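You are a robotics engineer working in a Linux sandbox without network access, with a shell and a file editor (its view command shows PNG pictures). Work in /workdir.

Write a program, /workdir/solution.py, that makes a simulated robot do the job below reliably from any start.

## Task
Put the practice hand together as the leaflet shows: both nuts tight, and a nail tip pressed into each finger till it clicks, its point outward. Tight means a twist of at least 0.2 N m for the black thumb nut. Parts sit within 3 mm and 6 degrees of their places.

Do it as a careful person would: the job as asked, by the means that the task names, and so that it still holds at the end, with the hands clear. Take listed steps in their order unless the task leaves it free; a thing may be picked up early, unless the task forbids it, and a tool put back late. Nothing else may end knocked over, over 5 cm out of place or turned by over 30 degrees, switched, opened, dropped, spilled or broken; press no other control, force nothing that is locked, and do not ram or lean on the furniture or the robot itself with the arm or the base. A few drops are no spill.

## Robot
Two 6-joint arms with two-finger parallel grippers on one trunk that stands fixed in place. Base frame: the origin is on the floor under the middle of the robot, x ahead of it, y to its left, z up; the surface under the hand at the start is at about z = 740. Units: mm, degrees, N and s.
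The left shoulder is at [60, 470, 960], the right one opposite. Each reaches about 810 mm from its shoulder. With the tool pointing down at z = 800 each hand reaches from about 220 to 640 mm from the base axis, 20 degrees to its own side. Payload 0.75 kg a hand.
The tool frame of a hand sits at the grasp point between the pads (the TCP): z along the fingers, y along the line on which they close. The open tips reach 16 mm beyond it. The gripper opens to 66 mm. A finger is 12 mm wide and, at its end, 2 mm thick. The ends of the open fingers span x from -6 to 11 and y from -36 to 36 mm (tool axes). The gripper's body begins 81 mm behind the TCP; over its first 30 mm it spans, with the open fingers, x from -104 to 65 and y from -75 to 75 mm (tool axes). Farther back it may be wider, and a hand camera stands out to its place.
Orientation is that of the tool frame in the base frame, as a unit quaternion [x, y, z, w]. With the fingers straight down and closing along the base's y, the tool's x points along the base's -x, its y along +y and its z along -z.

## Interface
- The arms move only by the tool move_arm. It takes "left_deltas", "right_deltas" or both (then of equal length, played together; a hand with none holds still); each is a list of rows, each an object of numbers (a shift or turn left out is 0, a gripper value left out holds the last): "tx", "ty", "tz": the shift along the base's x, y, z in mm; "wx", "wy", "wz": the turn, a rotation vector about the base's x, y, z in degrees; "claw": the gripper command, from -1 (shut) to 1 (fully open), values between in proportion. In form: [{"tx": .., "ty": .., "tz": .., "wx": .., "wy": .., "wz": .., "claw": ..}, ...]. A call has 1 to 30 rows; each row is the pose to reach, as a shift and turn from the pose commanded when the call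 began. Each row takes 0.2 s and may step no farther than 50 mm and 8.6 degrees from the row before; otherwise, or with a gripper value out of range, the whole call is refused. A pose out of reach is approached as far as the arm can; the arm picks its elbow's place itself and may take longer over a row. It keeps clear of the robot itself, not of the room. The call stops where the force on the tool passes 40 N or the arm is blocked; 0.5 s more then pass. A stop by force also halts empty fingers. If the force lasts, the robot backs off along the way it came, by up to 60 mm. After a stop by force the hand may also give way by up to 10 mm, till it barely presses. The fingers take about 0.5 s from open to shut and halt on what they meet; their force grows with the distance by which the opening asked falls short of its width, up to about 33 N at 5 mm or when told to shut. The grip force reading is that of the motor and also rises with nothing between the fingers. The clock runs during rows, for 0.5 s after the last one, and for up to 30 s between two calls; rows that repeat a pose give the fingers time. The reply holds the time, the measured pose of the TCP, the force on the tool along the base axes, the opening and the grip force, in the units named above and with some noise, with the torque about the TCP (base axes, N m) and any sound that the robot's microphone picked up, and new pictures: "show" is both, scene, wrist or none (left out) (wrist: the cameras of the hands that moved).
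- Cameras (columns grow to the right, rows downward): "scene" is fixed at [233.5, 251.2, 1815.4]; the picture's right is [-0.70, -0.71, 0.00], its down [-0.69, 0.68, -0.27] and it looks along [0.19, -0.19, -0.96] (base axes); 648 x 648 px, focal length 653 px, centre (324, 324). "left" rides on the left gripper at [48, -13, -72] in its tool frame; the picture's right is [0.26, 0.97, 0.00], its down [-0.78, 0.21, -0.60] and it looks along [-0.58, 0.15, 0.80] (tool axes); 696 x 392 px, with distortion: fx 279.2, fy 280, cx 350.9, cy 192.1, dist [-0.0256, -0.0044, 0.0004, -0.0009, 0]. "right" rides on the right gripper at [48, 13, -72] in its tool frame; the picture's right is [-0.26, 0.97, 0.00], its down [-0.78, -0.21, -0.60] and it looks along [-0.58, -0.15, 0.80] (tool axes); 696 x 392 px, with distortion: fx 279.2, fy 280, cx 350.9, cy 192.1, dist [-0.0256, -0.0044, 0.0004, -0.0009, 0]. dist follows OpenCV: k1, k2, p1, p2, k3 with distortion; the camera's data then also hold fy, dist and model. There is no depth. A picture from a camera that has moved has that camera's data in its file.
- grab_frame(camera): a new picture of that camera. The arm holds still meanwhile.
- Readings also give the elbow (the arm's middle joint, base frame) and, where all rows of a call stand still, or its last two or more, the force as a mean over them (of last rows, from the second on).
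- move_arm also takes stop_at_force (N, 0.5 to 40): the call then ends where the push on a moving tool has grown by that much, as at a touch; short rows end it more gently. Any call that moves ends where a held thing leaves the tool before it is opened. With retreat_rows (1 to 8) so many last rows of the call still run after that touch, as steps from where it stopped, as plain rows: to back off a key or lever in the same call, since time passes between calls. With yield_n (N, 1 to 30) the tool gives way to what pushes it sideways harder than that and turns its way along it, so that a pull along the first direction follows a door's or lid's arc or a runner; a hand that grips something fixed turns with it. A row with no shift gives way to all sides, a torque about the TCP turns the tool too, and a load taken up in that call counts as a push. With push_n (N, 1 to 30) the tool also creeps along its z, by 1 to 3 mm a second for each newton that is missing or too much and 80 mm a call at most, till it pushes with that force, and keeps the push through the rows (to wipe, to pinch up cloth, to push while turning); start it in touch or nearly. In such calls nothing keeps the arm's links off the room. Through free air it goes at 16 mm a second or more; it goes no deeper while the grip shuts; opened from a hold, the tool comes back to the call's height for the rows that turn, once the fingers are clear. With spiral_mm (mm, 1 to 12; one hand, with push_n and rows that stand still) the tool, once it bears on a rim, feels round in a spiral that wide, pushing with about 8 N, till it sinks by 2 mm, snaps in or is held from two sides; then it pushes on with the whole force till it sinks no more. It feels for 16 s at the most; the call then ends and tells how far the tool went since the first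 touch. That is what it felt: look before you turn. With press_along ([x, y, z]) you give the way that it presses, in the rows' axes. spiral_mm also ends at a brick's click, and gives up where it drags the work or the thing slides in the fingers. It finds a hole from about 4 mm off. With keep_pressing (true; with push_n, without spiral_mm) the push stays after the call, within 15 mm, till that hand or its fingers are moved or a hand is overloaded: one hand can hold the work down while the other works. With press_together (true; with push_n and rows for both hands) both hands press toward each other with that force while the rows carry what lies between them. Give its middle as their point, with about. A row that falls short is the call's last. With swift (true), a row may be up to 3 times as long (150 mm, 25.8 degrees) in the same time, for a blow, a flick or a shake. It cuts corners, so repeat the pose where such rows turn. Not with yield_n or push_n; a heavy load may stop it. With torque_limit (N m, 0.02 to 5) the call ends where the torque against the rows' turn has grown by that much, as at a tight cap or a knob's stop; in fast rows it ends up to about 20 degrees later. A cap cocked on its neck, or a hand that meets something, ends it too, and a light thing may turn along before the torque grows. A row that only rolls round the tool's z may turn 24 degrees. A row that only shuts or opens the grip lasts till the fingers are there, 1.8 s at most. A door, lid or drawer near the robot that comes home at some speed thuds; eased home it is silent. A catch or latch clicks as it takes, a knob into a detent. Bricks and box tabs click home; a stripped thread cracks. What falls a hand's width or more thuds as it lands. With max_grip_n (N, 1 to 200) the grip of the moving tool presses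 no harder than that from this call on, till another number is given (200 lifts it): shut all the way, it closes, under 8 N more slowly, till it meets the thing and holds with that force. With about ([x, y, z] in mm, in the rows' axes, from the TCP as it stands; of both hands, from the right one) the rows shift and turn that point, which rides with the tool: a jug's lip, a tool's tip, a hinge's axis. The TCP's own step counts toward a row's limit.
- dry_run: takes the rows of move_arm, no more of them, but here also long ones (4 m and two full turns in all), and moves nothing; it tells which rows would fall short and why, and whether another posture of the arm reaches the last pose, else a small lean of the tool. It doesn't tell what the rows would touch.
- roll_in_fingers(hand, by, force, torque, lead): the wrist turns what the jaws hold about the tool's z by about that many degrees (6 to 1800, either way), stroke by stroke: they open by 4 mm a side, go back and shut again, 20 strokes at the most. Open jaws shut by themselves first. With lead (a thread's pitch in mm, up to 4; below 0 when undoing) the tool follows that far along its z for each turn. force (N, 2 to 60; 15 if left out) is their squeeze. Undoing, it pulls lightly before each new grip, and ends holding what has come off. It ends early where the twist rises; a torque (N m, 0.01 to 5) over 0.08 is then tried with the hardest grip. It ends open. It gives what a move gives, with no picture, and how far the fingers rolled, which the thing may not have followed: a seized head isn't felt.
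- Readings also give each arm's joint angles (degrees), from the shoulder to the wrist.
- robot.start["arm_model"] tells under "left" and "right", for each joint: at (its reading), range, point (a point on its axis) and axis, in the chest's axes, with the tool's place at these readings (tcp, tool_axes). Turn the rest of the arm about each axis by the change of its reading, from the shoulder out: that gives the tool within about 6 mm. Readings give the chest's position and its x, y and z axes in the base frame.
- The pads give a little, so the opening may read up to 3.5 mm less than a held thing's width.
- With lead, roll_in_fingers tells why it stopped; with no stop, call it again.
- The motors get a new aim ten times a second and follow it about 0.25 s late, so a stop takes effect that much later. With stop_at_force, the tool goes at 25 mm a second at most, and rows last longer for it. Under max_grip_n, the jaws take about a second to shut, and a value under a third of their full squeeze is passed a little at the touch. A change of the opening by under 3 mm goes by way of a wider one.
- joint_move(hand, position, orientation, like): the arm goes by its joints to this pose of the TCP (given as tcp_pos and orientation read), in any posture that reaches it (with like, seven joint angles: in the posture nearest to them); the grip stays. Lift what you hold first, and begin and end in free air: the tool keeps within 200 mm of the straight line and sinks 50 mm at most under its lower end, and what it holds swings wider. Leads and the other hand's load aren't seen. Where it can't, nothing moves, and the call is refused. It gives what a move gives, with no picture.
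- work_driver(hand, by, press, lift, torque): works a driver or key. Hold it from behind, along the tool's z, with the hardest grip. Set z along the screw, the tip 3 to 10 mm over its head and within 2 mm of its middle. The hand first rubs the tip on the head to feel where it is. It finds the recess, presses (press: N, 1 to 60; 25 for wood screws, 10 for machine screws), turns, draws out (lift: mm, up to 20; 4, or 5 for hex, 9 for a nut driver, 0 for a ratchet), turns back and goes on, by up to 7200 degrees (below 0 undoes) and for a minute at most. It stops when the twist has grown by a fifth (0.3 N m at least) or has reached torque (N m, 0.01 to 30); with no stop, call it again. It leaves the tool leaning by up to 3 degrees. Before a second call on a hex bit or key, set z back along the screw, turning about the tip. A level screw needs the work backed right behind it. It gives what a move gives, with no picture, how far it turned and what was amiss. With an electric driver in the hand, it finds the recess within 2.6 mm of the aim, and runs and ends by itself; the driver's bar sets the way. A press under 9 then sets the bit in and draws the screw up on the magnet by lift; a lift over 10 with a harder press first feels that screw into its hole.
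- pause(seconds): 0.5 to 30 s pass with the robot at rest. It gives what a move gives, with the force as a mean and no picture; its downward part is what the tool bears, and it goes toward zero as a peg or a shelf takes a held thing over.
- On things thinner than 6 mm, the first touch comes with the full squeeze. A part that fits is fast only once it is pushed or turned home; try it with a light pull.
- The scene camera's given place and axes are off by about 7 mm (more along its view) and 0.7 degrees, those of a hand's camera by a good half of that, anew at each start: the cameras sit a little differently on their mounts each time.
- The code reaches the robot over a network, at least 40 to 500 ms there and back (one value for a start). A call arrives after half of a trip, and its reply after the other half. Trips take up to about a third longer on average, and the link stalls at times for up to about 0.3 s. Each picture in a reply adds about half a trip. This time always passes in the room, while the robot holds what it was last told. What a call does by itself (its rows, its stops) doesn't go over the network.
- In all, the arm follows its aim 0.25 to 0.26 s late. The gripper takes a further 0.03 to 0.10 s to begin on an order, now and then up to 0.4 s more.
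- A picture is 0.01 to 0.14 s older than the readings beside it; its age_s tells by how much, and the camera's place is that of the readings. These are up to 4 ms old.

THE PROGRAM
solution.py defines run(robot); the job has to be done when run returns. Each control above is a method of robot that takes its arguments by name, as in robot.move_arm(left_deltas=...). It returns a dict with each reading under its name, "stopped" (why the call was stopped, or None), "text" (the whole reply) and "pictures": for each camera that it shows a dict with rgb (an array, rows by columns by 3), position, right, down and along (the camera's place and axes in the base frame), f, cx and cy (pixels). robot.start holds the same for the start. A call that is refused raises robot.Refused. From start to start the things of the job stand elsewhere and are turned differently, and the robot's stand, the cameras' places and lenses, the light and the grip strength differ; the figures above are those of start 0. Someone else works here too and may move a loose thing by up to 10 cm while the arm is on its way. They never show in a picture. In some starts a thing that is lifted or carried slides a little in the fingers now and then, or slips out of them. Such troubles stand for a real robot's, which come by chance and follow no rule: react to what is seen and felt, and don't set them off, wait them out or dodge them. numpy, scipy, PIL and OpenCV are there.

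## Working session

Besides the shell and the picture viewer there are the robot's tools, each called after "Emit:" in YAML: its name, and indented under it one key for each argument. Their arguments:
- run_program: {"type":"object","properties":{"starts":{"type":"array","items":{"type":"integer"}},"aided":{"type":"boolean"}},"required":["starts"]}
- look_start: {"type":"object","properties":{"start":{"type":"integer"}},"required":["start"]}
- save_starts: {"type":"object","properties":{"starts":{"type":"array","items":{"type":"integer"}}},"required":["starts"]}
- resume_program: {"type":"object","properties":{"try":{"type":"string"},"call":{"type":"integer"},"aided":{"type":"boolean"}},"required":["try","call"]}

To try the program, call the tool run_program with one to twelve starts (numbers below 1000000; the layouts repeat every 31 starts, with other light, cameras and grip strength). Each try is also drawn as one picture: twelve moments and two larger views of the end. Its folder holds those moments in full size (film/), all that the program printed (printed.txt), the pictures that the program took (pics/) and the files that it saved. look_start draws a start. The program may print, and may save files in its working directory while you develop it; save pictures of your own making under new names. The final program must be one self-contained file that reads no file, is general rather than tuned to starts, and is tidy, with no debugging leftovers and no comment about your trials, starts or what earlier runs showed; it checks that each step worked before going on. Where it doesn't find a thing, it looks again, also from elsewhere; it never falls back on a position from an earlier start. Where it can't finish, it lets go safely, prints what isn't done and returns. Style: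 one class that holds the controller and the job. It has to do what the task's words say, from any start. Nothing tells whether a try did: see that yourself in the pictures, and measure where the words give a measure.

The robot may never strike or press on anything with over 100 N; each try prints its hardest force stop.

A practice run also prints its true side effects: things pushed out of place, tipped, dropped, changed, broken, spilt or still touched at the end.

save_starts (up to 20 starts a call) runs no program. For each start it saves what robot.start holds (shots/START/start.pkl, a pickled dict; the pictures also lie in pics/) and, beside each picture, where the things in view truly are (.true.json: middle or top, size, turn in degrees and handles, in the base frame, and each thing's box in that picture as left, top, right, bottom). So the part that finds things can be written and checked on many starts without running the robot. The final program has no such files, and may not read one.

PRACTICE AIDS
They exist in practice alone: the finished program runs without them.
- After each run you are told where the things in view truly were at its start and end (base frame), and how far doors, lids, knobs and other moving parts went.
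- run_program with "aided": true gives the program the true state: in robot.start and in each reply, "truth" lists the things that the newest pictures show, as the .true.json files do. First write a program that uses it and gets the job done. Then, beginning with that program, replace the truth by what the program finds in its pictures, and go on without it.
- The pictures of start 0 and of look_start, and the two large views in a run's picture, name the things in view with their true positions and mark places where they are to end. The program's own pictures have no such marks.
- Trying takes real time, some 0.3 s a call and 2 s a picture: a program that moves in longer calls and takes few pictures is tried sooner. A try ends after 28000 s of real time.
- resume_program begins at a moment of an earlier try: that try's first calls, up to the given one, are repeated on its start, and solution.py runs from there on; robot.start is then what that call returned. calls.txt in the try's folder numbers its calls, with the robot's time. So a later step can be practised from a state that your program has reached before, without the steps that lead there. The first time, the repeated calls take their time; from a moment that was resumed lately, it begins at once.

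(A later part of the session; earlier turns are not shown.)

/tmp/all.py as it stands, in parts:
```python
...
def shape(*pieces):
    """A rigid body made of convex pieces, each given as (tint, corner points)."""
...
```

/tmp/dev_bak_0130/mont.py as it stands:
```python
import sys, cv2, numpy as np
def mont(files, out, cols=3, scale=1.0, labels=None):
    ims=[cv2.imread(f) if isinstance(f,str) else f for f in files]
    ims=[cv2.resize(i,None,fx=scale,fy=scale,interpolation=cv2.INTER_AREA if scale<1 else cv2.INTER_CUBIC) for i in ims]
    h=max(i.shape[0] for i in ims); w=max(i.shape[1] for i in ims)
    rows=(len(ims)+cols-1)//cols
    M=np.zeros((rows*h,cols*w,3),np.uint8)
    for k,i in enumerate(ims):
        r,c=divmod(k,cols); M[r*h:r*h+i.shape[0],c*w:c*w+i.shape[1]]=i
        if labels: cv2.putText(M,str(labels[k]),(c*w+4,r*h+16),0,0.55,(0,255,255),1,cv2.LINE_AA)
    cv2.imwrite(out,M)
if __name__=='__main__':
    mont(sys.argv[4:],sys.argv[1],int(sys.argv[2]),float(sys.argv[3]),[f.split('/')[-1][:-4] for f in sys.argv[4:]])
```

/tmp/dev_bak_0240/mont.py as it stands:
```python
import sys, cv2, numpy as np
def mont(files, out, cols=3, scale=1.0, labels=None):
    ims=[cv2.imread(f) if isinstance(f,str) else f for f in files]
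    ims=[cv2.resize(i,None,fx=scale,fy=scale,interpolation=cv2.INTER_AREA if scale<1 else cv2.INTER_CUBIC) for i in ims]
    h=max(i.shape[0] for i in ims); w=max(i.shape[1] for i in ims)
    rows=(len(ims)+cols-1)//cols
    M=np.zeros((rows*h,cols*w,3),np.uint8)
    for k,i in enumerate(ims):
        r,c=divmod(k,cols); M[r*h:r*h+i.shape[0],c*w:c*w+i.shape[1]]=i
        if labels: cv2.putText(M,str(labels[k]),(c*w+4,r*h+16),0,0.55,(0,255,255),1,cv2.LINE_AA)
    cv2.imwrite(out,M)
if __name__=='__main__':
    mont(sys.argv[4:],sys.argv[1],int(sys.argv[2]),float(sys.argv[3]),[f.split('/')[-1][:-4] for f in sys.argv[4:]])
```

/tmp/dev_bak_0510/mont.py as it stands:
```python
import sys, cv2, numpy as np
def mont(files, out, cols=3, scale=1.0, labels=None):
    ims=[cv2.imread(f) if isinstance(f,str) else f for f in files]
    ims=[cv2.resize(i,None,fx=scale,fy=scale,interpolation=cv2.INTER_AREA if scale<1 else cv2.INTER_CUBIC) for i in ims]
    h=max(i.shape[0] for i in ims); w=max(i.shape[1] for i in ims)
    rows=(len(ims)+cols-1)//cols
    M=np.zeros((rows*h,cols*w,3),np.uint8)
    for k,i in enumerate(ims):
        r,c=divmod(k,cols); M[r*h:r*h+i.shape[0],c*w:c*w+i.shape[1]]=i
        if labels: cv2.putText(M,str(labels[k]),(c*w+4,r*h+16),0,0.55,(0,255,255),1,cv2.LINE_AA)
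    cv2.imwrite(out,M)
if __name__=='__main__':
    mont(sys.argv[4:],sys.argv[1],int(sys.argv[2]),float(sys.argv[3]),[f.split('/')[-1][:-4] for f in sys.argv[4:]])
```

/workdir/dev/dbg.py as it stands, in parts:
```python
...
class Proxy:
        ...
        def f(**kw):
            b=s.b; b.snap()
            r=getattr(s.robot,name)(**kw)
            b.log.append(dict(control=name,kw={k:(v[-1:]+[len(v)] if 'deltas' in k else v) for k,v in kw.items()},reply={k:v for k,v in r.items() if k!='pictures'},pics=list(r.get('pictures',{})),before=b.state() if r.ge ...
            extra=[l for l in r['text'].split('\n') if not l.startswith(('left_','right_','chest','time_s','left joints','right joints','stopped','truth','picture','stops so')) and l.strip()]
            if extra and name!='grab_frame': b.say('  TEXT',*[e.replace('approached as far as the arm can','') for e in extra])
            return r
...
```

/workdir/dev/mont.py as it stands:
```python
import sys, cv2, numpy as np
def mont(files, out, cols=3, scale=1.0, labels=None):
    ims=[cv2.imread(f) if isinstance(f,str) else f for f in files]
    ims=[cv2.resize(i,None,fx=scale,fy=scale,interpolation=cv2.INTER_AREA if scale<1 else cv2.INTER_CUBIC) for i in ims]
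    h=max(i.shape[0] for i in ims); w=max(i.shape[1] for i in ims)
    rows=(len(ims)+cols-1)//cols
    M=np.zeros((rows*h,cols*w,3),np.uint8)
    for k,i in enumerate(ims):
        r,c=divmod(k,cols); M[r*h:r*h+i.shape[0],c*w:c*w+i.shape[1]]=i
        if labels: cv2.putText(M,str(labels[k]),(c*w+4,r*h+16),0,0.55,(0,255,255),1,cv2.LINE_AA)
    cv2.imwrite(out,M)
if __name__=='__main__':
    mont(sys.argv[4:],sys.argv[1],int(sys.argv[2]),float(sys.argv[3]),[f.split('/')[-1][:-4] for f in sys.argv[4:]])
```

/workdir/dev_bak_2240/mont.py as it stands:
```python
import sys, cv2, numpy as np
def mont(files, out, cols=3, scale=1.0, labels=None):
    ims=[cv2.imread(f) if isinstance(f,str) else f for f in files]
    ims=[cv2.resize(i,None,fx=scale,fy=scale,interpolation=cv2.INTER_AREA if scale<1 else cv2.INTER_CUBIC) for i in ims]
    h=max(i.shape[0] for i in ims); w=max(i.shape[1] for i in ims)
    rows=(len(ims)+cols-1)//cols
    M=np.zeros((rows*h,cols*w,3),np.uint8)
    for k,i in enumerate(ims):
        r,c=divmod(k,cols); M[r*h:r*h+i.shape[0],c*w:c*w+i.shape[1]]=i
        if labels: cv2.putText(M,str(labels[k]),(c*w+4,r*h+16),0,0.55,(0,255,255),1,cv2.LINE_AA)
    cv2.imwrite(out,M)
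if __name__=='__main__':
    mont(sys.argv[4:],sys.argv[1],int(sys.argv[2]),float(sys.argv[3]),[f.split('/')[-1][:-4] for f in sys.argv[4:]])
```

Emit:
run_program:
  starts: [327,331,332,334,335,336,337,338,339,340,315,328]

```text
start 327: the program ran to its end; ended at 1748 s after 886 calls; force stops 0; side effects: none; picture: runs/038_start327/film.png
truly, at the start (base frame, mm): hand rest middle [461.0, 25.0, 784.0], turned -90.0 degrees; round riser middle [296.0, 270.0, 752.0], turned 10.0 degrees; round riser middle [278.0, 75.0, 749.0], turned 149.0 degrees; finger bolster middle [338.0, 429.0, 758.0], turned 10.0 degrees; palm shell middle [496.0, 257.0, 755.0], turned -117.0 degrees; practice thumb middle [530.0, -148.0, 755.0], turned -93.0 degrees; medium practice finger middle [529.0, -90.0, 755.0], turned -89.0 degrees; long practice finger middle [579.0, -282.0, 755.0], turned -171.0 degrees; medium practice finger middle [494.0, -284.0, 755.0], turned 79.0 degrees; short practice finger middle [608.0, -387.0, 749.0], turned -98.0 degrees; domed hand shell middle [537.0, 426.0, 752.0], turned 43.0 degrees; black thumb nut middle [294.0, -110.0, 746.0], turned 51.0 degrees; black thumb nut middle [453.0, -194.0, 752.0], turned 101.0 degrees; red nail tip middle [408.0, -130.0, 757.0], turned -90.0 degrees; red nail tip middle [408.0, -180.0, 757.0], turned -90.0 degrees; red nail tip middle [408.0, -230.0, 757.0], turned -90.0 degrees
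truly, at the end (base frame, mm): hand rest middle [356.0, 45.0, 784.0], turned -11.0 degrees; round riser middle [383.0, 134.0, 767.0], turned 133.0 degrees; finger bolster middle [350.0, -37.0, 772.0], turned 169.0 degrees; palm shell middle [374.0, 88.0, 785.0], turned -12.0 degrees; practice thumb middle [310.0, 73.0, 795.0], turned -60.0 degrees; medium practice finger middle [368.0, -9.0, 795.0], turned -7.0 degrees; long practice finger middle [339.0, -9.0, 795.0], turned -16.0 degrees; medium practice finger middle [314.0, 3.0, 795.0], turned -25.0 degrees; short practice finger middle [398.0, -7.0, 795.0], turned 7.0 degrees; domed hand shell middle [374.0, 87.0, 801.0], turned -11.0 degrees; black thumb nut middle [383.0, 134.0, 815.0], turned 26.0 degrees; black thumb nut middle [371.0, 69.0, 815.0], turned -173.0 degrees; red nail tip middle [327.0, -53.0, 797.0], turned -17.0 degrees; red nail tip middle [280.0, 56.0, 796.0], turned -62.0 degrees; red nail tip middle [363.0, -48.0, 796.0], turned -7.0 degrees; red nail tip middle [402.0, -40.0, 797.0], turned 7.0 degrees
Setback at 388 s: the bolster is not where it was
The rear nut has been twisted with 0.45 N m.
The front nut has been twisted with 0.51 N m.
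Setback at 1301 s: the nail slipped out of the jaws
Setback at 1594 s: the nail of the little finger has shifted in the jaws
The practice hand is put together.
wall 2423 cpu 115

start 331: the program ran to its end; ended at 1460 s after 832 calls; force stops 0; side effects: none; picture: runs/038_start331/film.png
truly, at the start (base frame, mm): hand rest middle [500.0, -52.0, 784.0], turned -72.0 degrees; round riser middle [275.0, 203.0, 749.0], turned -39.0 degrees; round riser middle [321.0, -40.0, 755.0], turned -122.0 degrees; finger bolster middle [402.0, 330.0, 760.0], turned 103.0 degrees; palm shell middle [524.0, 133.0, 755.0], turned -90.0 degrees; practice thumb middle [480.0, -486.0, 749.0], turned -36.0 degrees; medium practice finger middle [350.0, -250.0, 755.0], turned -18.0 degrees; long practice finger middle [344.0, -472.0, 753.0], turned 173.0 degrees; medium practice finger middle [299.0, -136.0, 753.0], turned 148.0 degrees; short practice finger middle [553.0, -266.0, 755.0], turned 24.0 degrees; domed hand shell middle [599.0, 287.0, 753.0], turned -108.0 degrees; black thumb nut middle [274.0, -226.0, 746.0], turned 124.0 degrees; black thumb nut middle [609.0, -351.0, 752.0], turned -54.0 degrees; red nail tip middle [413.0, -202.0, 757.0], turned -90.0 degrees; red nail tip middle [412.0, -252.0, 757.0], turned -90.0 degrees; red nail tip middle [412.0, -302.0, 757.0], turned -90.0 degrees
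truly, at the end (base frame, mm): hand rest middle [409.0, 30.0, 784.0], turned -24.0 degrees; finger bolster middle [384.0, -48.0, 772.0], turned -24.0 degrees; palm shell middle [436.0, 68.0, 785.0], turned -25.0 degrees; practice thumb middle [370.0, 69.0, 795.0], turned -75.0 degrees; medium practice finger middle [358.0, -1.0, 795.0], turned -38.0 degrees; long practice finger middle [380.0, -18.0, 795.0], turned -30.0 degrees; medium practice finger middle [409.0, -26.0, 795.0], turned -19.0 degrees; short practice finger middle [437.0, -30.0, 795.0], turned -7.0 degrees; domed hand shell middle [437.0, 68.0, 801.0], turned -24.0 degrees; black thumb nut middle [429.0, 51.0, 815.0], turned -172.0 degrees; black thumb nut middle [456.0, 111.0, 815.0], turned -89.0 degrees; red nail tip middle [357.0, -58.0, 797.0], turned -31.0 degrees; red nail tip middle [433.0, -63.0, 796.0], turned -7.0 degrees; red nail tip middle [334.0, -32.0, 796.0], turned -39.0 degrees; red nail tip middle [397.0, -63.0, 796.0], turned -20.0 degrees; red nail tip middle [338.0, 60.0, 797.0], turned -75.0 degrees
The rear nut has been twisted with 0.40 N m.
The front nut has been twisted with 0.49 N m.
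The practice hand is put together.
wall 2170 cpu 94

start 332: the program ran to its end; ended at 1634 s after 927 calls; force stops 0; side effects: none; picture: runs/038_start332/film.png
truly, at the start (base frame, mm): hand rest middle [433.0, 48.0, 784.0], turned 94.0 degrees; round riser middle [594.0, 71.0, 755.0], turned 158.0 degrees; round riser middle [514.0, -87.0, 755.0], turned 176.0 degrees; finger bolster middle [397.0, 402.0, 760.0], turned -27.0 degrees; palm shell middle [333.0, 249.0, 755.0], turned 121.0 degrees; practice thumb middle [567.0, -319.0, 755.0], turned 156.0 degrees; medium practice finger middle [619.0, -193.0, 753.0], turned 157.0 degrees; long practice finger middle [303.0, -261.0, 754.0], turned -77.0 degrees; medium practice finger middle [490.0, -187.0, 755.0], turned 107.0 degrees; short practice finger middle [340.0, -108.0, 755.0], turned -108.0 degrees; domed hand shell middle [557.0, 372.0, 753.0], turned -171.0 degrees; black thumb nut middle [266.0, -107.0, 746.0], turned -54.0 degrees; black thumb nut middle [413.0, -460.0, 746.0], turned -48.0 degrees; red nail tip middle [409.0, -121.0, 757.0], turned -90.0 degrees; red nail tip middle [409.0, -171.0, 757.0], turned -90.0 degrees; red nail tip middle [409.0, -221.0, 757.0], turned -90.0 degrees
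truly, at the end (base frame, mm): hand rest middle [370.0, 51.0, 784.0], turned 0.0 degrees; finger bolster middle [380.0, -32.0, 772.0], turned 179.0 degrees; palm shell middle [379.0, 97.0, 785.0], turned -2.0 degrees; practice thumb middle [319.0, 71.0, 795.0], turned -51.0 degrees; medium practice finger middle [392.0, 1.0, 795.0], turned 5.0 degrees; long practice finger middle [363.0, -5.0, 795.0], turned -5.0 degrees; medium practice finger middle [336.0, 2.0, 795.0], turned -14.0 degrees; short practice finger middle [420.0, 8.0, 795.0], turned 18.0 degrees; domed hand shell middle [379.0, 98.0, 801.0], turned 0.0 degrees; black thumb nut middle [380.0, 144.0, 815.0], turned 166.0 degrees; black thumb nut middle [380.0, 78.0, 815.0], turned 131.0 degrees; red nail tip middle [430.0, -24.0, 796.0], turned 17.0 degrees; red nail tip middle [395.0, -38.0, 796.0], turned 5.0 degrees; red nail tip middle [293.0, 49.0, 796.0], turned -51.0 degrees; red nail tip middle [326.0, -36.0, 797.0], turned -14.0 degrees; red nail tip middle [360.0, -51.0, 796.0], turned -4.0 degrees
Setback at 456 s: the palm slipped out of the jaws
The rear nut has been twisted with 0.57 N m.
The front nut has been twisted with 0.46 N m.
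Setback at 1310 s: the nail slipped out of the jaws
Setback at 1348 s: the nail is not properly in the jaws
Setback at 1442 s: the nail is out of reach
Setback at 1459 s: the nail is out of reach
The practice hand is put together.
wall 2282 cpu 133

start 334: the program ran to its end; ended at 1473 s after 806 calls; force stops 0; side effects: none; picture: runs/038_start334/film.png
truly, at the start (base frame, mm): hand rest middle [461.0, 25.0, 784.0], turned -90.0 degrees; round riser middle [269.0, -51.0, 749.0], turned 70.0 degrees; round riser middle [302.0, 10.0, 753.0], turned 76.0 degrees; finger bolster middle [434.0, 341.0, 760.0], turned 159.0 degrees; palm shell middle [517.0, 205.0, 755.0], turned -90.0 degrees; practice thumb middle [527.0, -290.0, 755.0], turned 94.0 degrees; medium practice finger middle [600.0, -171.0, 755.0], turned -10.0 degrees; long practice finger middle [570.0, -453.0, 749.0], turned 172.0 degrees; medium practice finger middle [289.0, -331.0, 749.0], turned -164.0 degrees; short practice finger middle [355.0, -362.0, 755.0], turned -12.0 degrees; domed hand shell middle [595.0, 379.0, 753.0], turned -94.0 degrees; black thumb nut middle [613.0, -248.0, 750.0], turned 112.0 degrees; black thumb nut middle [316.0, -249.0, 752.0], turned 68.0 degrees; red nail tip middle [408.0, -130.0, 757.0], turned -90.0 degrees; red nail tip middle [408.0, -180.0, 757.0], turned -90.0 degrees; red nail tip middle [408.0, -230.0, 757.0], turned -90.0 degrees
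truly, at the end (base frame, mm): hand rest middle [365.0, 48.0, 784.0], turned -26.0 degrees; finger bolster middle [339.0, -30.0, 772.0], turned 154.0 degrees; palm shell middle [393.0, 86.0, 785.0], turned -26.0 degrees; practice thumb middle [328.0, 88.0, 795.0], turned -76.0 degrees; medium practice finger middle [314.0, 20.0, 795.0], turned -40.0 degrees; long practice finger middle [336.0, 0.0, 795.0], turned -30.0 degrees; medium practice finger middle [365.0, -7.0, 795.0], turned -19.0 degrees; short practice finger middle [393.0, -12.0, 795.0], turned -8.0 degrees; domed hand shell middle [394.0, 87.0, 801.0], turned -26.0 degrees; black thumb nut middle [386.0, 68.0, 815.0], turned 15.0 degrees; black thumb nut middle [414.0, 128.0, 815.0], turned -20.0 degrees; red nail tip middle [352.0, -45.0, 796.0], turned -21.0 degrees; red nail tip middle [288.0, -11.0, 796.0], turned -41.0 degrees; red nail tip middle [295.0, 79.0, 797.0], turned -76.0 degrees; red nail tip middle [313.0, -39.0, 796.0], turned -30.0 degrees; red nail tip middle [388.0, -45.0, 796.0], turned -8.0 degrees
Setback at 480 s: the palm slipped out of the jaws
The rear nut has been twisted with 0.44 N m.
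The front nut has been twisted with 0.49 N m.
The practice hand is put together.
wall 2097 cpu 117

start 335: the program ran to its end; ended at 1371 s after 777 calls; force stops 0; side effects: none; picture: runs/038_start335/film.png
truly, at the start (base frame, mm): hand rest middle [477.0, 32.0, 784.0], turned -90.0 degrees; round riser middle [285.0, 91.0, 749.0], turned 178.0 degrees; round riser middle [284.0, 199.0, 749.0], turned 116.0 degrees; finger bolster middle [351.0, 309.0, 760.0], turned 95.0 degrees; palm shell middle [534.0, 212.0, 755.0], turned -90.0 degrees; practice thumb middle [315.0, -371.0, 751.0], turned -152.0 degrees; medium practice finger middle [446.0, -381.0, 749.0], turned -88.0 degrees; long practice finger middle [542.0, -332.0, 755.0], turned -90.0 degrees; medium practice finger middle [575.0, -240.0, 755.0], turned 79.0 degrees; short practice finger middle [343.0, -149.0, 755.0], turned -85.0 degrees; domed hand shell middle [520.0, 424.0, 752.0], turned 141.0 degrees; black thumb nut middle [282.0, -263.0, 746.0], turned 131.0 degrees; black thumb nut middle [544.0, -446.0, 746.0], turned -94.0 degrees; red nail tip middle [423.0, -123.0, 757.0], turned -90.0 degrees; red nail tip middle [422.0, -173.0, 757.0], turned -90.0 degrees; red nail tip middle [422.0, -223.0, 757.0], turned -90.0 degrees
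truly, at the end (base frame, mm): hand rest middle [392.0, 44.0, 784.0], turned -13.0 degrees; finger bolster middle [383.0, -38.0, 772.0], turned -13.0 degrees; palm shell middle [412.0, 87.0, 785.0], turned -14.0 degrees; practice thumb middle [348.0, 73.0, 795.0], turned -61.0 degrees; medium practice finger middle [403.0, -10.0, 795.0], turned -8.0 degrees; long practice finger middle [374.0, -9.0, 795.0], turned -17.0 degrees; medium practice finger middle [349.0, 4.0, 795.0], turned -26.0 degrees; short practice finger middle [431.0, -9.0, 795.0], turned 4.0 degrees; domed hand shell middle [411.0, 86.0, 801.0], turned -13.0 degrees; black thumb nut middle [423.0, 132.0, 815.0], turned -131.0 degrees; black thumb nut middle [408.0, 68.0, 815.0], turned 119.0 degrees; red nail tip middle [434.0, -42.0, 796.0], turned 4.0 degrees; red nail tip middle [361.0, -53.0, 796.0], turned -18.0 degrees; red nail tip middle [332.0, -31.0, 796.0], turned -27.0 degrees; red nail tip middle [397.0, -49.0, 797.0], turned -8.0 degrees; red nail tip middle [318.0, 57.0, 797.0], turned -61.0 degrees
Setback at 518 s: the jaws did not get round the thumb
Setback at 537 s: the jaws did not get round the thumb
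The rear nut has been twisted with 0.33 N m.
The front nut has been twisted with 0.46 N m.
The practice hand is put together.
wall 1908 cpu 98

start 336: the program ran to its end; ended at 1368 s after 773 calls; force stops 0; side effects: none; picture: runs/038_start336/film.png
truly, at the start (base frame, mm): hand rest middle [461.0, -25.0, 784.0], turned -90.0 degrees; round riser middle [285.0, -146.0, 749.0], turned 68.0 degrees; round riser middle [294.0, 40.0, 749.0], turned -110.0 degrees; finger bolster middle [334.0, 119.0, 760.0], turned -170.0 degrees; palm shell middle [517.0, 155.0, 755.0], turned -90.0 degrees; practice thumb middle [271.0, -378.0, 749.0], turned 176.0 degrees; medium practice finger middle [619.0, -196.0, 749.0], turned 177.0 degrees; long practice finger middle [531.0, -194.0, 755.0], turned -115.0 degrees; medium practice finger middle [529.0, -392.0, 755.0], turned 71.0 degrees; short practice finger middle [503.0, -494.0, 749.0], turned -130.0 degrees; domed hand shell middle [528.0, 388.0, 751.0], turned 66.0 degrees; black thumb nut middle [332.0, -404.0, 752.0], turned 157.0 degrees; black thumb nut middle [319.0, -470.0, 746.0], turned 21.0 degrees; red nail tip middle [408.0, -180.0, 757.0], turned -90.0 degrees; red nail tip middle [408.0, -230.0, 757.0], turned -90.0 degrees; red nail tip middle [408.0, -280.0, 757.0], turned -90.0 degrees
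truly, at the end (base frame, mm): hand rest middle [365.0, 3.0, 784.0], turned -22.0 degrees; finger bolster middle [343.0, -77.0, 772.0], turned -22.0 degrees; palm shell middle [391.0, 41.0, 785.0], turned -23.0 degrees; practice thumb middle [326.0, 39.0, 795.0], turned -72.0 degrees; medium practice finger middle [366.0, -53.0, 795.0], turned -18.0 degrees; long practice finger middle [339.0, -48.0, 795.0], turned -26.0 degrees; medium practice finger middle [316.0, -30.0, 795.0], turned -37.0 degrees; short practice finger middle [395.0, -56.0, 795.0], turned -7.0 degrees; domed hand shell middle [392.0, 42.0, 801.0], turned -22.0 degrees; black thumb nut middle [410.0, 85.0, 815.0], turned -86.0 degrees; black thumb nut middle [385.0, 24.0, 815.0], turned -115.0 degrees; red nail tip middle [319.0, -89.0, 796.0], turned -26.0 degrees; red nail tip middle [391.0, -89.0, 796.0], turned -8.0 degrees; red nail tip middle [354.0, -91.0, 797.0], turned -18.0 degrees; red nail tip middle [292.0, -62.0, 796.0], turned -37.0 degrees; red nail tip middle [293.0, 29.0, 796.0], turned -73.0 degrees
Setback at 326 s: the riser is not where it was
The rear nut has been twisted with 0.45 N m.
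The front nut has been twisted with 0.56 N m.
The practice hand is put together.
wall 1972 cpu 101

start 337: the program ran to its end; ended at 1337 s after 806 calls; force stops 0; side effects: none; picture: runs/038_start337/film.png
truly, at the start (base frame, mm): hand rest middle [461.0, 25.0, 784.0], turned -90.0 degrees; round riser middle [622.0, 169.0, 749.0], turned -24.0 degrees; round riser middle [285.0, 223.0, 749.0], turned -156.0 degrees; finger bolster middle [331.0, 379.0, 760.0], turned 55.0 degrees; palm shell middle [517.0, 205.0, 755.0], turned -90.0 degrees; practice thumb middle [473.0, -461.0, 749.0], turned 122.0 degrees; medium practice finger middle [598.0, -292.0, 755.0], turned 93.0 degrees; long practice finger middle [491.0, -106.0, 755.0], turned 69.0 degrees; medium practice finger middle [494.0, -256.0, 755.0], turned -152.0 degrees; short practice finger middle [313.0, -219.0, 755.0], turned -27.0 degrees; domed hand shell middle [506.0, 362.0, 753.0], turned 98.0 degrees; black thumb nut middle [625.0, -91.0, 746.0], turned 36.0 degrees; black thumb nut middle [352.0, -415.0, 746.0], turned -33.0 degrees; red nail tip middle [408.0, -130.0, 757.0], turned -90.0 degrees; red nail tip middle [408.0, -180.0, 757.0], turned -90.0 degrees; red nail tip middle [408.0, -230.0, 757.0], turned -90.0 degrees
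truly, at the end (base frame, mm): hand rest middle [378.0, 67.0, 784.0], turned 1.0 degrees; finger bolster middle [390.0, -15.0, 772.0], turned -180.0 degrees; palm shell middle [387.0, 113.0, 785.0], turned 0.0 degrees; practice thumb middle [328.0, 84.0, 795.0], turned -47.0 degrees; medium practice finger middle [403.0, 17.0, 795.0], turned 7.0 degrees; long practice finger middle [374.0, 11.0, 795.0], turned -2.0 degrees; medium practice finger middle [346.0, 18.0, 795.0], turned -12.0 degrees; short practice finger middle [430.0, 25.0, 795.0], turned 20.0 degrees; domed hand shell middle [387.0, 113.0, 801.0], turned 1.0 degrees; black thumb nut middle [388.0, 94.0, 815.0], turned 9.0 degrees; black thumb nut middle [387.0, 160.0, 815.0], turned 149.0 degrees; red nail tip middle [373.0, -35.0, 796.0], turned -2.0 degrees; red nail tip middle [441.0, -7.0, 796.0], turned 21.0 degrees; red nail tip middle [338.0, -21.0, 796.0], turned -13.0 degrees; red nail tip middle [303.0, 61.0, 796.0], turned -47.0 degrees; red nail tip middle [408.0, -22.0, 796.0], turned 8.0 degrees
Setback at 655 s: the dome slipped out of the jaws
The rear nut has been twisted with 0.45 N m.
The front nut has been twisted with 0.48 N m.
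The practice hand is put together.
wall 2000 cpu 94

start 338: the program ran to its end; ended at 1373 s after 807 calls; force stops 0; side effects: none; picture: runs/038_start338/film.png
truly, at the start (base frame, mm): hand rest middle [511.0, -25.0, 784.0], turned -90.0 degrees; round riser middle [399.0, -177.0, 755.0], turned -11.0 degrees; round riser middle [673.0, 180.0, 749.0], turned -76.0 degrees; finger bolster middle [383.0, 257.0, 760.0], turned -42.0 degrees; palm shell middle [567.0, 155.0, 755.0], turned -90.0 degrees; practice thumb middle [658.0, -390.0, 755.0], turned 44.0 degrees; medium practice finger middle [556.0, -459.0, 749.0], turned 82.0 degrees; long practice finger middle [374.0, -396.0, 755.0], turned -166.0 degrees; medium practice finger middle [572.0, -284.0, 755.0], turned -90.0 degrees; short practice finger middle [505.0, -171.0, 755.0], turned -2.0 degrees; domed hand shell middle [543.0, 365.0, 753.0], turned -135.0 degrees; black thumb nut middle [338.0, -72.0, 746.0], turned -101.0 degrees; black thumb nut middle [433.0, -419.0, 752.0], turned -122.0 degrees; red nail tip middle [458.0, -180.0, 757.0], turned -90.0 degrees; red nail tip middle [458.0, -230.0, 757.0], turned -90.0 degrees; red nail tip middle [458.0, -280.0, 757.0], turned -90.0 degrees
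truly, at the end (base frame, mm): hand rest middle [413.0, 34.0, 784.0], turned -16.0 degrees; finger bolster middle [401.0, -47.0, 772.0], turned 164.0 degrees; palm shell middle [434.0, 76.0, 785.0], turned -17.0 degrees; practice thumb middle [370.0, 66.0, 795.0], turned -65.0 degrees; medium practice finger middle [421.0, -20.0, 795.0], turned -10.0 degrees; long practice finger middle [392.0, -18.0, 795.0], turned -21.0 degrees; medium practice finger middle [368.0, -3.0, 795.0], turned -29.0 degrees; short practice finger middle [450.0, -21.0, 795.0], turned 1.0 degrees; domed hand shell middle [434.0, 76.0, 801.0], turned -16.0 degrees; black thumb nut middle [447.0, 121.0, 815.0], turned 83.0 degrees; black thumb nut middle [430.0, 57.0, 815.0], turned 80.0 degrees; red nail tip middle [450.0, -54.0, 796.0], turned 1.0 degrees; red nail tip middle [414.0, -60.0, 796.0], turned -10.0 degrees; red nail tip middle [349.0, -38.0, 796.0], turned -31.0 degrees; red nail tip middle [338.0, 51.0, 796.0], turned -66.0 degrees; red nail tip middle [376.0, -61.0, 797.0], turned -21.0 degrees
The rear nut has been twisted with 0.46 N m.
The front nut has been twisted with 0.42 N m.
The practice hand is put together.
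wall 1988 cpu 97

start 339: the program ran to its end; ended at 1821 s after 1012 calls; force stops 0; side effects: none; picture: runs/038_start339/film.png
truly, at the start (base frame, mm): hand rest middle [561.0, 25.0, 784.0], turned -90.0 degrees; round riser middle [453.0, 149.0, 755.0], turned -72.0 degrees; round riser middle [371.0, 125.0, 749.0], turned 111.0 degrees; finger bolster middle [494.0, 346.0, 760.0], turned -4.0 degrees; palm shell middle [566.0, 205.0, 755.0], turned -169.0 degrees; practice thumb middle [698.0, -426.0, 749.0], turned -81.0 degrees; medium practice finger middle [652.0, -139.0, 755.0], turned -166.0 degrees; long practice finger middle [397.0, -253.0, 752.0], turned -12.0 degrees; medium practice finger middle [575.0, -397.0, 752.0], turned -127.0 degrees; short practice finger middle [644.0, -248.0, 755.0], turned 87.0 degrees; domed hand shell middle [679.0, 400.0, 753.0], turned -104.0 degrees; black thumb nut middle [464.0, -114.0, 752.0], turned 69.0 degrees; black thumb nut middle [439.0, -404.0, 746.0], turned 29.0 degrees; red nail tip middle [508.0, -130.0, 757.0], turned -90.0 degrees; red nail tip middle [508.0, -180.0, 757.0], turned -90.0 degrees; red nail tip middle [508.0, -230.0, 757.0], turned -90.0 degrees
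truly, at the end (base frame, mm): hand rest middle [447.0, 36.0, 784.0], turned -10.0 degrees; finger bolster middle [442.0, -46.0, 772.0], turned 170.0 degrees; palm shell middle [464.0, 80.0, 785.0], turned -11.0 degrees; practice thumb middle [401.0, 63.0, 795.0], turned -59.0 degrees; medium practice finger middle [461.0, -17.0, 795.0], turned -5.0 degrees; long practice finger middle [432.0, -18.0, 795.0], turned -13.0 degrees; medium practice finger middle [406.0, -6.0, 795.0], turned -23.0 degrees; short practice finger middle [490.0, -15.0, 795.0], turned 8.0 degrees; domed hand shell middle [465.0, 80.0, 801.0], turned -10.0 degrees; black thumb nut middle [461.0, 61.0, 815.0], turned -108.0 degrees; black thumb nut middle [473.0, 126.0, 815.0], turned 77.0 degrees; red nail tip middle [372.0, 46.0, 797.0], turned -59.0 degrees; red nail tip middle [421.0, -63.0, 796.0], turned -15.0 degrees; red nail tip middle [495.0, -47.0, 796.0], turned 10.0 degrees; red nail tip middle [391.0, -43.0, 796.0], turned -24.0 degrees; red nail tip middle [457.0, -57.0, 797.0], turned -7.0 degrees
Setback at 165 s: the palm is not where it was
Setback at 538 s: the bolster slipped out of the jaws
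Setback at 574 s: the bolster slipped out of the jaws
Setback at 1010 s: the dome slipped out of the jaws
Setback at 1047 s: the dome slipped out of the jaws
Setback at 1088 s: the dome slipped out of the jaws
The rear nut has been twisted with 0.37 N m.
The front nut has been twisted with 0.42 N m.
The practice hand is put together.
wall 2482 cpu 125

start 340: the program ran to its end; ended at 1399 s after 810 calls; force stops 0; side effects: none; picture: runs/038_start340/film.png
truly, at the start (base frame, mm): hand rest middle [466.0, 34.0, 784.0], turned -90.0 degrees; round riser middle [358.0, -126.0, 755.0], turned -19.0 degrees; round riser middle [433.0, 424.0, 754.0], turned -113.0 degrees; finger bolster middle [361.0, 241.0, 760.0], turned -169.0 degrees; palm shell middle [522.0, 215.0, 755.0], turned -90.0 degrees; practice thumb middle [287.0, -86.0, 752.0], turned -34.0 degrees; medium practice finger middle [534.0, -118.0, 755.0], turned 115.0 degrees; long practice finger middle [503.0, -299.0, 755.0], turned -75.0 degrees; medium practice finger middle [533.0, -223.0, 755.0], turned 89.0 degrees; short practice finger middle [278.0, -294.0, 749.0], turned -16.0 degrees; domed hand shell middle [524.0, 332.0, 753.0], turned 94.0 degrees; black thumb nut middle [488.0, -440.0, 746.0], turned -14.0 degrees; black thumb nut middle [337.0, -421.0, 746.0], turned 9.0 degrees; red nail tip middle [413.0, -121.0, 757.0], turned -90.0 degrees; red nail tip middle [413.0, -171.0, 757.0], turned -90.0 degrees; red nail tip middle [413.0, -221.0, 757.0], turned -90.0 degrees
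truly, at the end (base frame, mm): hand rest middle [400.0, 46.0, 784.0], turned -20.0 degrees; finger bolster middle [381.0, -35.0, 772.0], turned -21.0 degrees; palm shell middle [424.0, 85.0, 785.0], turned -21.0 degrees; practice thumb middle [359.0, 80.0, 795.0], turned -70.0 degrees; medium practice finger middle [403.0, -10.0, 795.0], turned -16.0 degrees; long practice finger middle [375.0, -6.0, 795.0], turned -24.0 degrees; medium practice finger middle [352.0, 11.0, 795.0], turned -33.0 degrees; short practice finger middle [432.0, -13.0, 795.0], turned -2.0 degrees; domed hand shell middle [425.0, 85.0, 801.0], turned -20.0 degrees; black thumb nut middle [441.0, 129.0, 815.0], turned -142.0 degrees; black thumb nut middle [418.0, 67.0, 815.0], turned -136.0 degrees; red nail tip middle [392.0, -48.0, 796.0], turned -17.0 degrees; red nail tip middle [357.0, -47.0, 796.0], turned -25.0 degrees; red nail tip middle [431.0, -46.0, 797.0], turned -3.0 degrees; red nail tip middle [330.0, -22.0, 796.0], turned -34.0 degrees; red nail tip middle [327.0, 69.0, 797.0], turned -70.0 degrees
The rear nut has been twisted with 0.51 N m.
The front nut has been twisted with 0.52 N m.
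The practice hand is put together.
wall 1976 cpu 99

start 315: the program ran to its end; ended at 1362 s after 795 calls; force stops 0; side effects: none; picture: runs/038_start315/film.png
truly, at the start (base frame, mm): hand rest middle [504.0, -40.0, 784.0], turned 86.0 degrees; round riser middle [339.0, 80.0, 755.0], turned 15.0 degrees; round riser middle [279.0, 233.0, 749.0], turned -94.0 degrees; finger bolster middle [332.0, 266.0, 760.0], turned 92.0 degrees; palm shell middle [517.0, 155.0, 755.0], turned -90.0 degrees; practice thumb middle [509.0, -501.0, 749.0], turned 71.0 degrees; long practice finger middle [564.0, -406.0, 755.0], turned 103.0 degrees; medium practice finger middle [518.0, -288.0, 755.0], turned 172.0 degrees; short practice finger middle [294.0, -166.0, 753.0], turned 147.0 degrees; domed hand shell middle [511.0, 337.0, 753.0], turned 12.0 degrees; black thumb nut middle [614.0, -255.0, 750.0], turned 65.0 degrees; black thumb nut middle [325.0, -263.0, 752.0], turned 161.0 degrees; red nail tip middle [408.0, -180.0, 757.0], turned -90.0 degrees; red nail tip middle [408.0, -230.0, 757.0], turned -90.0 degrees; red nail tip middle [408.0, -280.0, 757.0], turned -90.0 degrees; red nail tip middle [408.0, -330.0, 757.0], turned -90.0 degrees
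truly, at the end (base frame, mm): hand rest middle [365.0, -2.0, 784.0], turned 28.0 degrees; finger bolster middle [412.0, -69.0, 772.0], turned -152.0 degrees; palm shell middle [352.0, 43.0, 785.0], turned 26.0 degrees; practice thumb middle [312.0, -9.0, 795.0], turned -22.0 degrees; medium practice finger middle [409.0, -36.0, 795.0], turned 34.0 degrees; long practice finger middle [385.0, -55.0, 795.0], turned 23.0 degrees; medium practice finger middle [358.0, -60.0, 795.0], turned 14.0 degrees; short practice finger middle [429.0, -18.0, 795.0], turned 43.0 degrees; domed hand shell middle [352.0, 44.0, 801.0], turned 28.0 degrees; black thumb nut middle [361.0, 27.0, 815.0], turned 35.0 degrees; black thumb nut middle [331.0, 85.0, 815.0], turned -55.0 degrees; red nail tip middle [452.0, -41.0, 796.0], turned 44.0 degrees; red nail tip middle [432.0, -68.0, 797.0], turned 34.0 degrees; red nail tip middle [403.0, -97.0, 796.0], turned 23.0 degrees; red nail tip middle [368.0, -99.0, 796.0], turned 13.0 degrees; red nail tip middle [299.0, -41.0, 797.0], turned -20.0 degrees
The rear nut has been twisted with 0.46 N m.
The front nut has been twisted with 0.56 N m.
The practice hand is put together.
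wall 2038 cpu 94

start 328: the program ran to its end; ended at 1651 s after 775 calls; force stops 0; side effects: none; picture: runs/038_start328/film.png
truly, at the start (base frame, mm): hand rest middle [511.0, -25.0, 784.0], turned -90.0 degrees; round riser middle [337.0, -19.0, 749.0], turned 57.0 degrees; round riser middle [376.0, -173.0, 755.0], turned 162.0 degrees; finger bolster middle [395.0, 325.0, 760.0], turned -150.0 degrees; palm shell middle [567.0, 155.0, 755.0], turned -90.0 degrees; practice thumb middle [533.0, -329.0, 755.0], turned 83.0 degrees; medium practice finger middle [406.0, -480.0, 749.0], turned 63.0 degrees; long practice finger middle [670.0, -329.0, 749.0], turned 4.0 degrees; medium practice finger middle [531.0, -486.0, 749.0], turned 131.0 degrees; short practice finger middle [553.0, -162.0, 755.0], turned -124.0 degrees; domed hand shell middle [659.0, 293.0, 753.0], turned -108.0 degrees; black thumb nut middle [370.0, -376.0, 752.0], turned -142.0 degrees; black thumb nut middle [317.0, -97.0, 746.0], turned 64.0 degrees; red nail tip middle [458.0, -180.0, 757.0], turned -90.0 degrees; red nail tip middle [458.0, -230.0, 757.0], turned -90.0 degrees; red nail tip middle [458.0, -280.0, 757.0], turned -90.0 degrees
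truly, at the end (base frame, mm): hand rest middle [399.0, 36.0, 784.0], turned -9.0 degrees; finger bolster middle [397.0, -46.0, 772.0], turned -9.0 degrees; palm shell middle [416.0, 81.0, 785.0], turned -8.0 degrees; practice thumb middle [353.0, 61.0, 795.0], turned -58.0 degrees; medium practice finger middle [416.0, -17.0, 795.0], turned -4.0 degrees; long practice finger middle [386.0, -19.0, 795.0], turned -14.0 degrees; medium practice finger middle [361.0, -8.0, 795.0], turned -24.0 degrees; short practice finger middle [444.0, -13.0, 795.0], turned 7.0 degrees; domed hand shell middle [416.0, 81.0, 801.0], turned -9.0 degrees; black thumb nut middle [413.0, 62.0, 815.0], turned 15.0 degrees; black thumb nut middle [422.0, 127.0, 815.0], turned -97.0 degrees; red nail tip middle [345.0, -44.0, 797.0], turned -25.0 degrees; red nail tip middle [448.0, -46.0, 796.0], turned 8.0 degrees; red nail tip middle [414.0, -56.0, 796.0], turned -4.0 degrees; red nail tip middle [375.0, -63.0, 796.0], turned -14.0 degrees; red nail tip middle [324.0, 43.0, 797.0], turned -59.0 degrees
The rear nut has been twisted with 0.46 N m.
The front nut has been twisted with 0.47 N m.
The practice hand is put together.
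wall 2190 cpu 99
```

View /workdir/runs/038_start327/film.png

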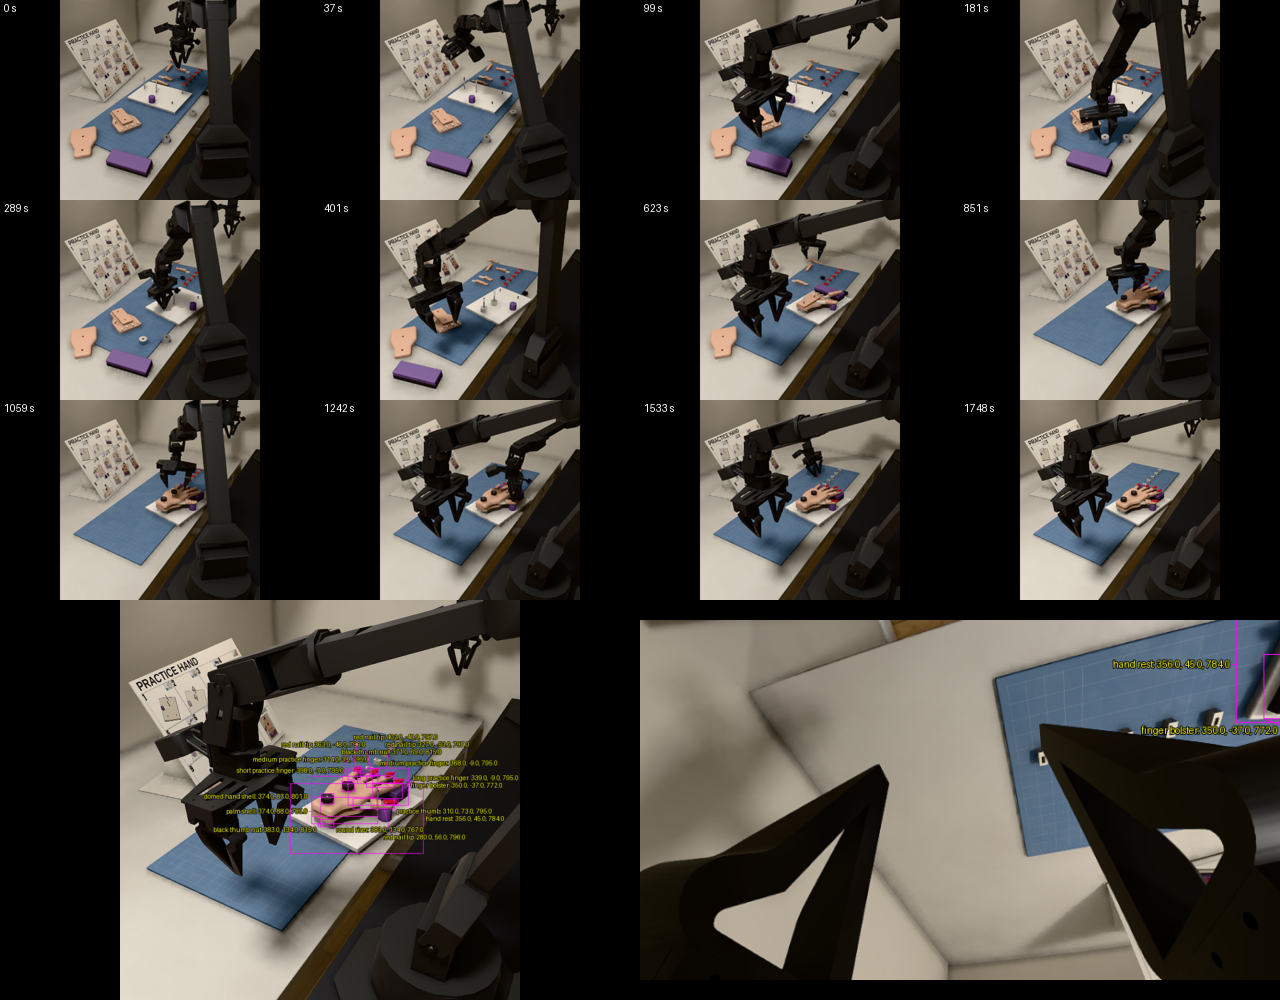

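```bash
cd /workdir/dev; cp -r /workdir/dev /tmp/dev_bak_038; ls ../runs/038_start327 ../runs/038_start327/film; grep -h "askew\|swung" ../runs/038_*/trace.txt | awk '{printf "%s ", $NF} END{print ""}'; cat t46.py | head -30
```

```text
../runs/038_start327:
calls.txt
film
film.png
log.pkl
pics
printed.txt
solution.py
trace.txt

../runs/038_start327/film:
00_0s.png
01_37s.png
02_99s.png
03_181s.png
04_289s.png
05_401s.png
06_623s.png
07_851s.png
08_1059s.png
09_1242s.png
10_1533s.png
11_1748s.png
1.3 0.9 -1.4 -5.4 16.0 1.1 -1.6 1.2 0.7 -2.1 16.9 -0.1 -1.5 1.7 13.9 1.4 0.5 2.0 16.1 0.7 -0.4 0.6 0.1 -1.1 -1.6 16.2 -0.1 -3.8 17.0 -0.7 -5.0 16.2 -0.3 -3.9 14.3 -1.1 0.1 1.1 -1.6 16.7 0.5 -4.2 16.0 0.2 1.1 -0.3 -0.5 -4.0 16.8 -0.5 1.6 16.5 0.9 -2.0 14.2 0.0 1.3 1.0 0.2 -0.4 -0.0 -0.7 1.9 16.1 -0.3 0.7 -1.4 -1.5 1.0 0.1 -3.9 16.8 0.4 -3.0 16.2 0.0 -2.6 14.1 0.5 0.5 0.4 -1.0 -2.3 16.0 -0.2 -1.2 1.1 1.1 0.6 -4.3 16.0 -0.7 -2.6 14.4 0.8 0.0 0.3 -0.0 -5.8 16.3 -1.7 -4.0 14.3 0.3 
import sys,glob,pickle,numpy as np
np.set_printoptions(precision=1,suppress=True,linewidth=200)
for run in sys.argv[1:]:
  for d in sorted(glob.glob(f'/workdir/runs/{int(run):03d}_start*')):
    L=pickle.load(open(d+'/log.pkl','rb'))['log']
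    for l in L[::-1]:
        t=l['reply'].get('truth') or []
        r=[x for x in t if x['name']=='hand rest']; f=[x for x in t if 'practice finger' in x['name']]
        if r and len(f)==4 and all(x['centre'][2]>790 for x in f):
            a=np.radians(r[0]['yaw']-90); R=np.array([[np.cos(a),np.sin(a)],[-np.sin(a),np.cos(a)]])
            rows=sorted([(*(R@np.subtract(x['centre'],r[0]['centre'])[:2]),(x['yaw']-r[0]['yaw']+180)%360-180) for x in f],key=lambda p:p[1])
            print(d[-12:],*[np.array(p) for p in rows]); break
```

```bash
cd /workdir/dev; cat > last.py <<'EOF'
# last.py RUN [k]: k-th last wrist picture of each start
import sys,glob,cv2
from mont import mont
k=int(sys.argv[2]) if len(sys.argv)>2 else 3; ims=[];lab=[]
for d in sorted(glob.glob(f'/workdir/runs/{int(sys.argv[1]):03d}_start*')):
    if k==0: im=cv2.imread(sorted(glob.glob(d+'/film/*.png'))[-1]); h=im.shape[0]; im=im[int(.25*h):int(.72*h),int(.36*h):int(.88*h)]; im=cv2.resize(im,(340,307),interpolation=cv2.INTER_CUBIC)
    else: im=cv2.resize(cv2.imread(sorted(glob.glob(d+'/pics/*.png'),key=lambda f:int(f.split('/')[-1].split('_')[0]))[-k])[0:300,130:570],None,fx=.8,fy=.8,interpolation=cv2.INTER_AREA)
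    ims.append(im); lab.append(d.split('start')[1])
mont(ims,'/workdir/v/a.png',4,1,lab)
EOF
python3 last.py 38 3
```

```text
(no output)
```

View /workdir/v/a.png

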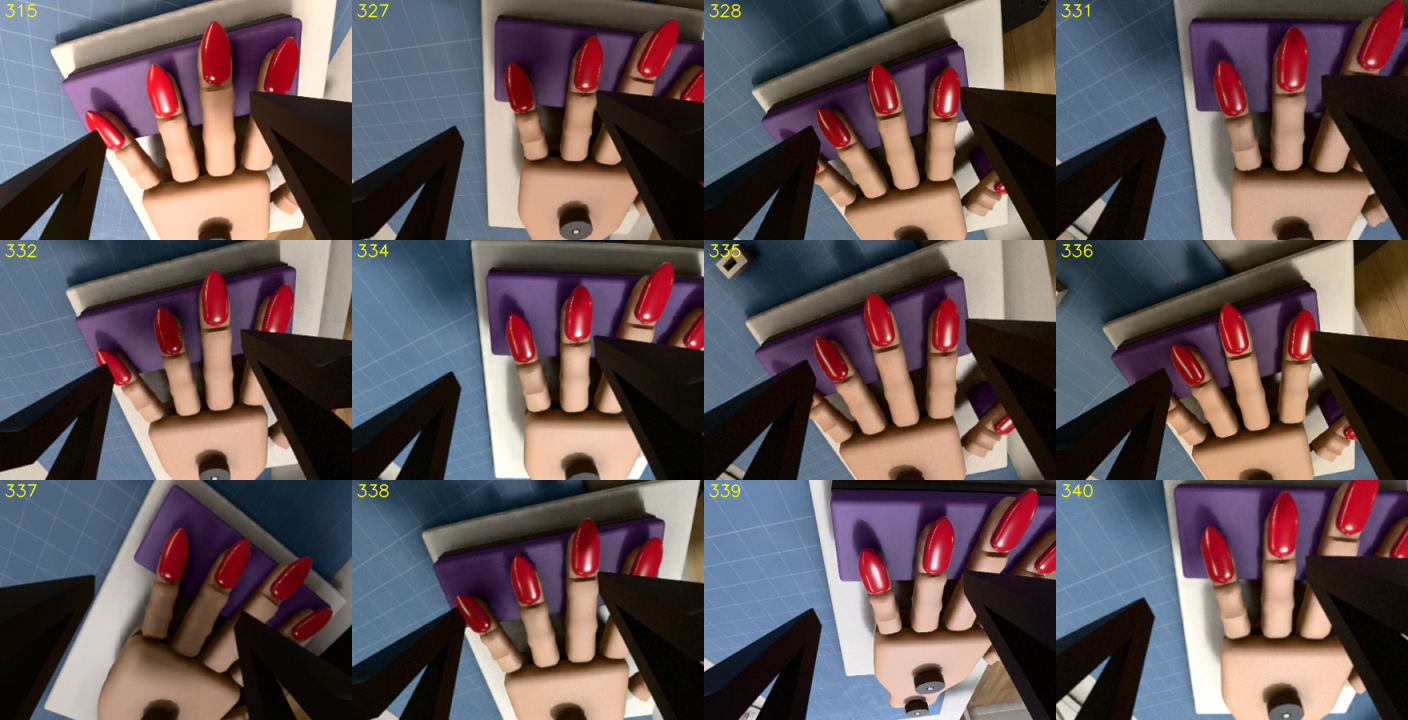

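```bash
cd /workdir/dev; for d in ../runs/038_*; do echo -n "${d##*start}: "; grep -o "heard.*" $d/trace.txt | sed 's/heard: *//' | cut -c1-30 | sed -E 's/[0-9.]+//g' | sort | uniq -c | tr -s ' ' | tr '\n' ';'; echo; done; head -5 ../runs/038_start327/calls.txt | cut -c1-200; for s in 339 332 334 337; do echo == $s; grep -B9 "TROUBLE.*\(dome\|palm\|bolster\) slipped" ../runs/038_start$s/trace.txt | grep -E "MOVE|closed|TROUBLE|TEXT|crept" | cut -c1-150; done
```

```text
315:  5 snap;
327:  5 snap;
328:  5 snap;
331:  5 snap;
332:  5 snap;
334:  5 snap;
335:  5 snap;
336:  5 snap;
337:  5 snap;
338:  5 snap;
339:  5 snap;
340:  5 snap;
1 1.0 s joint_move
2 4.2 s move_arm
3 5.3 s joint_move
4 9.6 s move_arm
5 9.9 s grab_frame
== 339
[253 520] MOVE bolster 1.8 left [0. 0. 14.] [0. 31. 0.] [439.7 -35.1 757.4 169.4 0.2] 
[261 534] closed 47.6 22.0 [0.49 0.57 -0.09 -0.15 -0.42 -0.14]
[263 538] TROUBLE the bolster slipped out of the jaws
[272 555] MOVE bolster 1.8 left [0. 0. 14.] [-39. 0. 176.] [439.7 -35.1 757.4 -10.6 0.2] 
[280 570] closed 47.6 21.8 [-0.55 0.21 0.76 0.08 -0.11 -0.]
[282 574] TROUBLE the bolster slipped out of the jaws
[542 987] MOVE domed shell 6.5 left [-40. 0. 2.5] [39. -0. 176.] [557.5 558.1 740. 179.6 0.] relay
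[550 1006] closed 60.5 21.5 [-0.56 0.16 0.29 0.13 0.05 -0.3]
[552 1010] TROUBLE the dome slipped out of the jaws
[561 1027] MOVE domed shell 3.9 left [-40. 0. 1.5] [28. -0. 178.] [463.6 90.8 793.9 -100.6 0.] 
[569 1042] closed 58.9 22.3 [-0.96 0.52 -0.13 -0.17 0.08 -0.18]
[571 1047] TROUBLE the dome slipped out of the jaws
[580 1064] MOVE domed shell 6.1 left [-40. 0. 2.5] [0. 31. 0.] [532.3 533.2 740. -0.4 0.] relay
[588 1080] closed 60.5 22.0 [-0.01 0.37 0.68 -0.36 0.08 -0.15]
[590 1088] TROUBLE the dome slipped out of the jaws
== 332
[233 436] MOVE palm shell 0.1 left [0. 2.6 12.5] [0. 0. 0.] [374.1 92.9 775.5 -91.3 0.1] 
[241 451] closed 42.1 32.1 [-1.11 -0.34 -0.38 -0.12 0.1 0.34]
[243 456] TROUBLE the palm slipped out of the jaws
== 334
[226 463] MOVE palm shell 0.2 left [0. 2.6 12.5] [0. 0. 180.] [416.2 63.7 775.4 -117.6 0.2] 
[234 476] closed 42.3 32.4 [0.17 0.11 1.38 0.12 0.37 0.05]
[236 480] TROUBLE the palm slipped out of the jaws
== 337
[384 633] MOVE domed shell 0.4 left [-40. 0. 1.5] [0. 0. 0.] [388.9 105.5 793.6 -89. 0.1] 
[393 651] closed 58.8 23.1 [-1.38 -0.06 -0.74 0.05 0.41 0.22]
[395 655] TROUBLE the dome slipped out of the jaws
```

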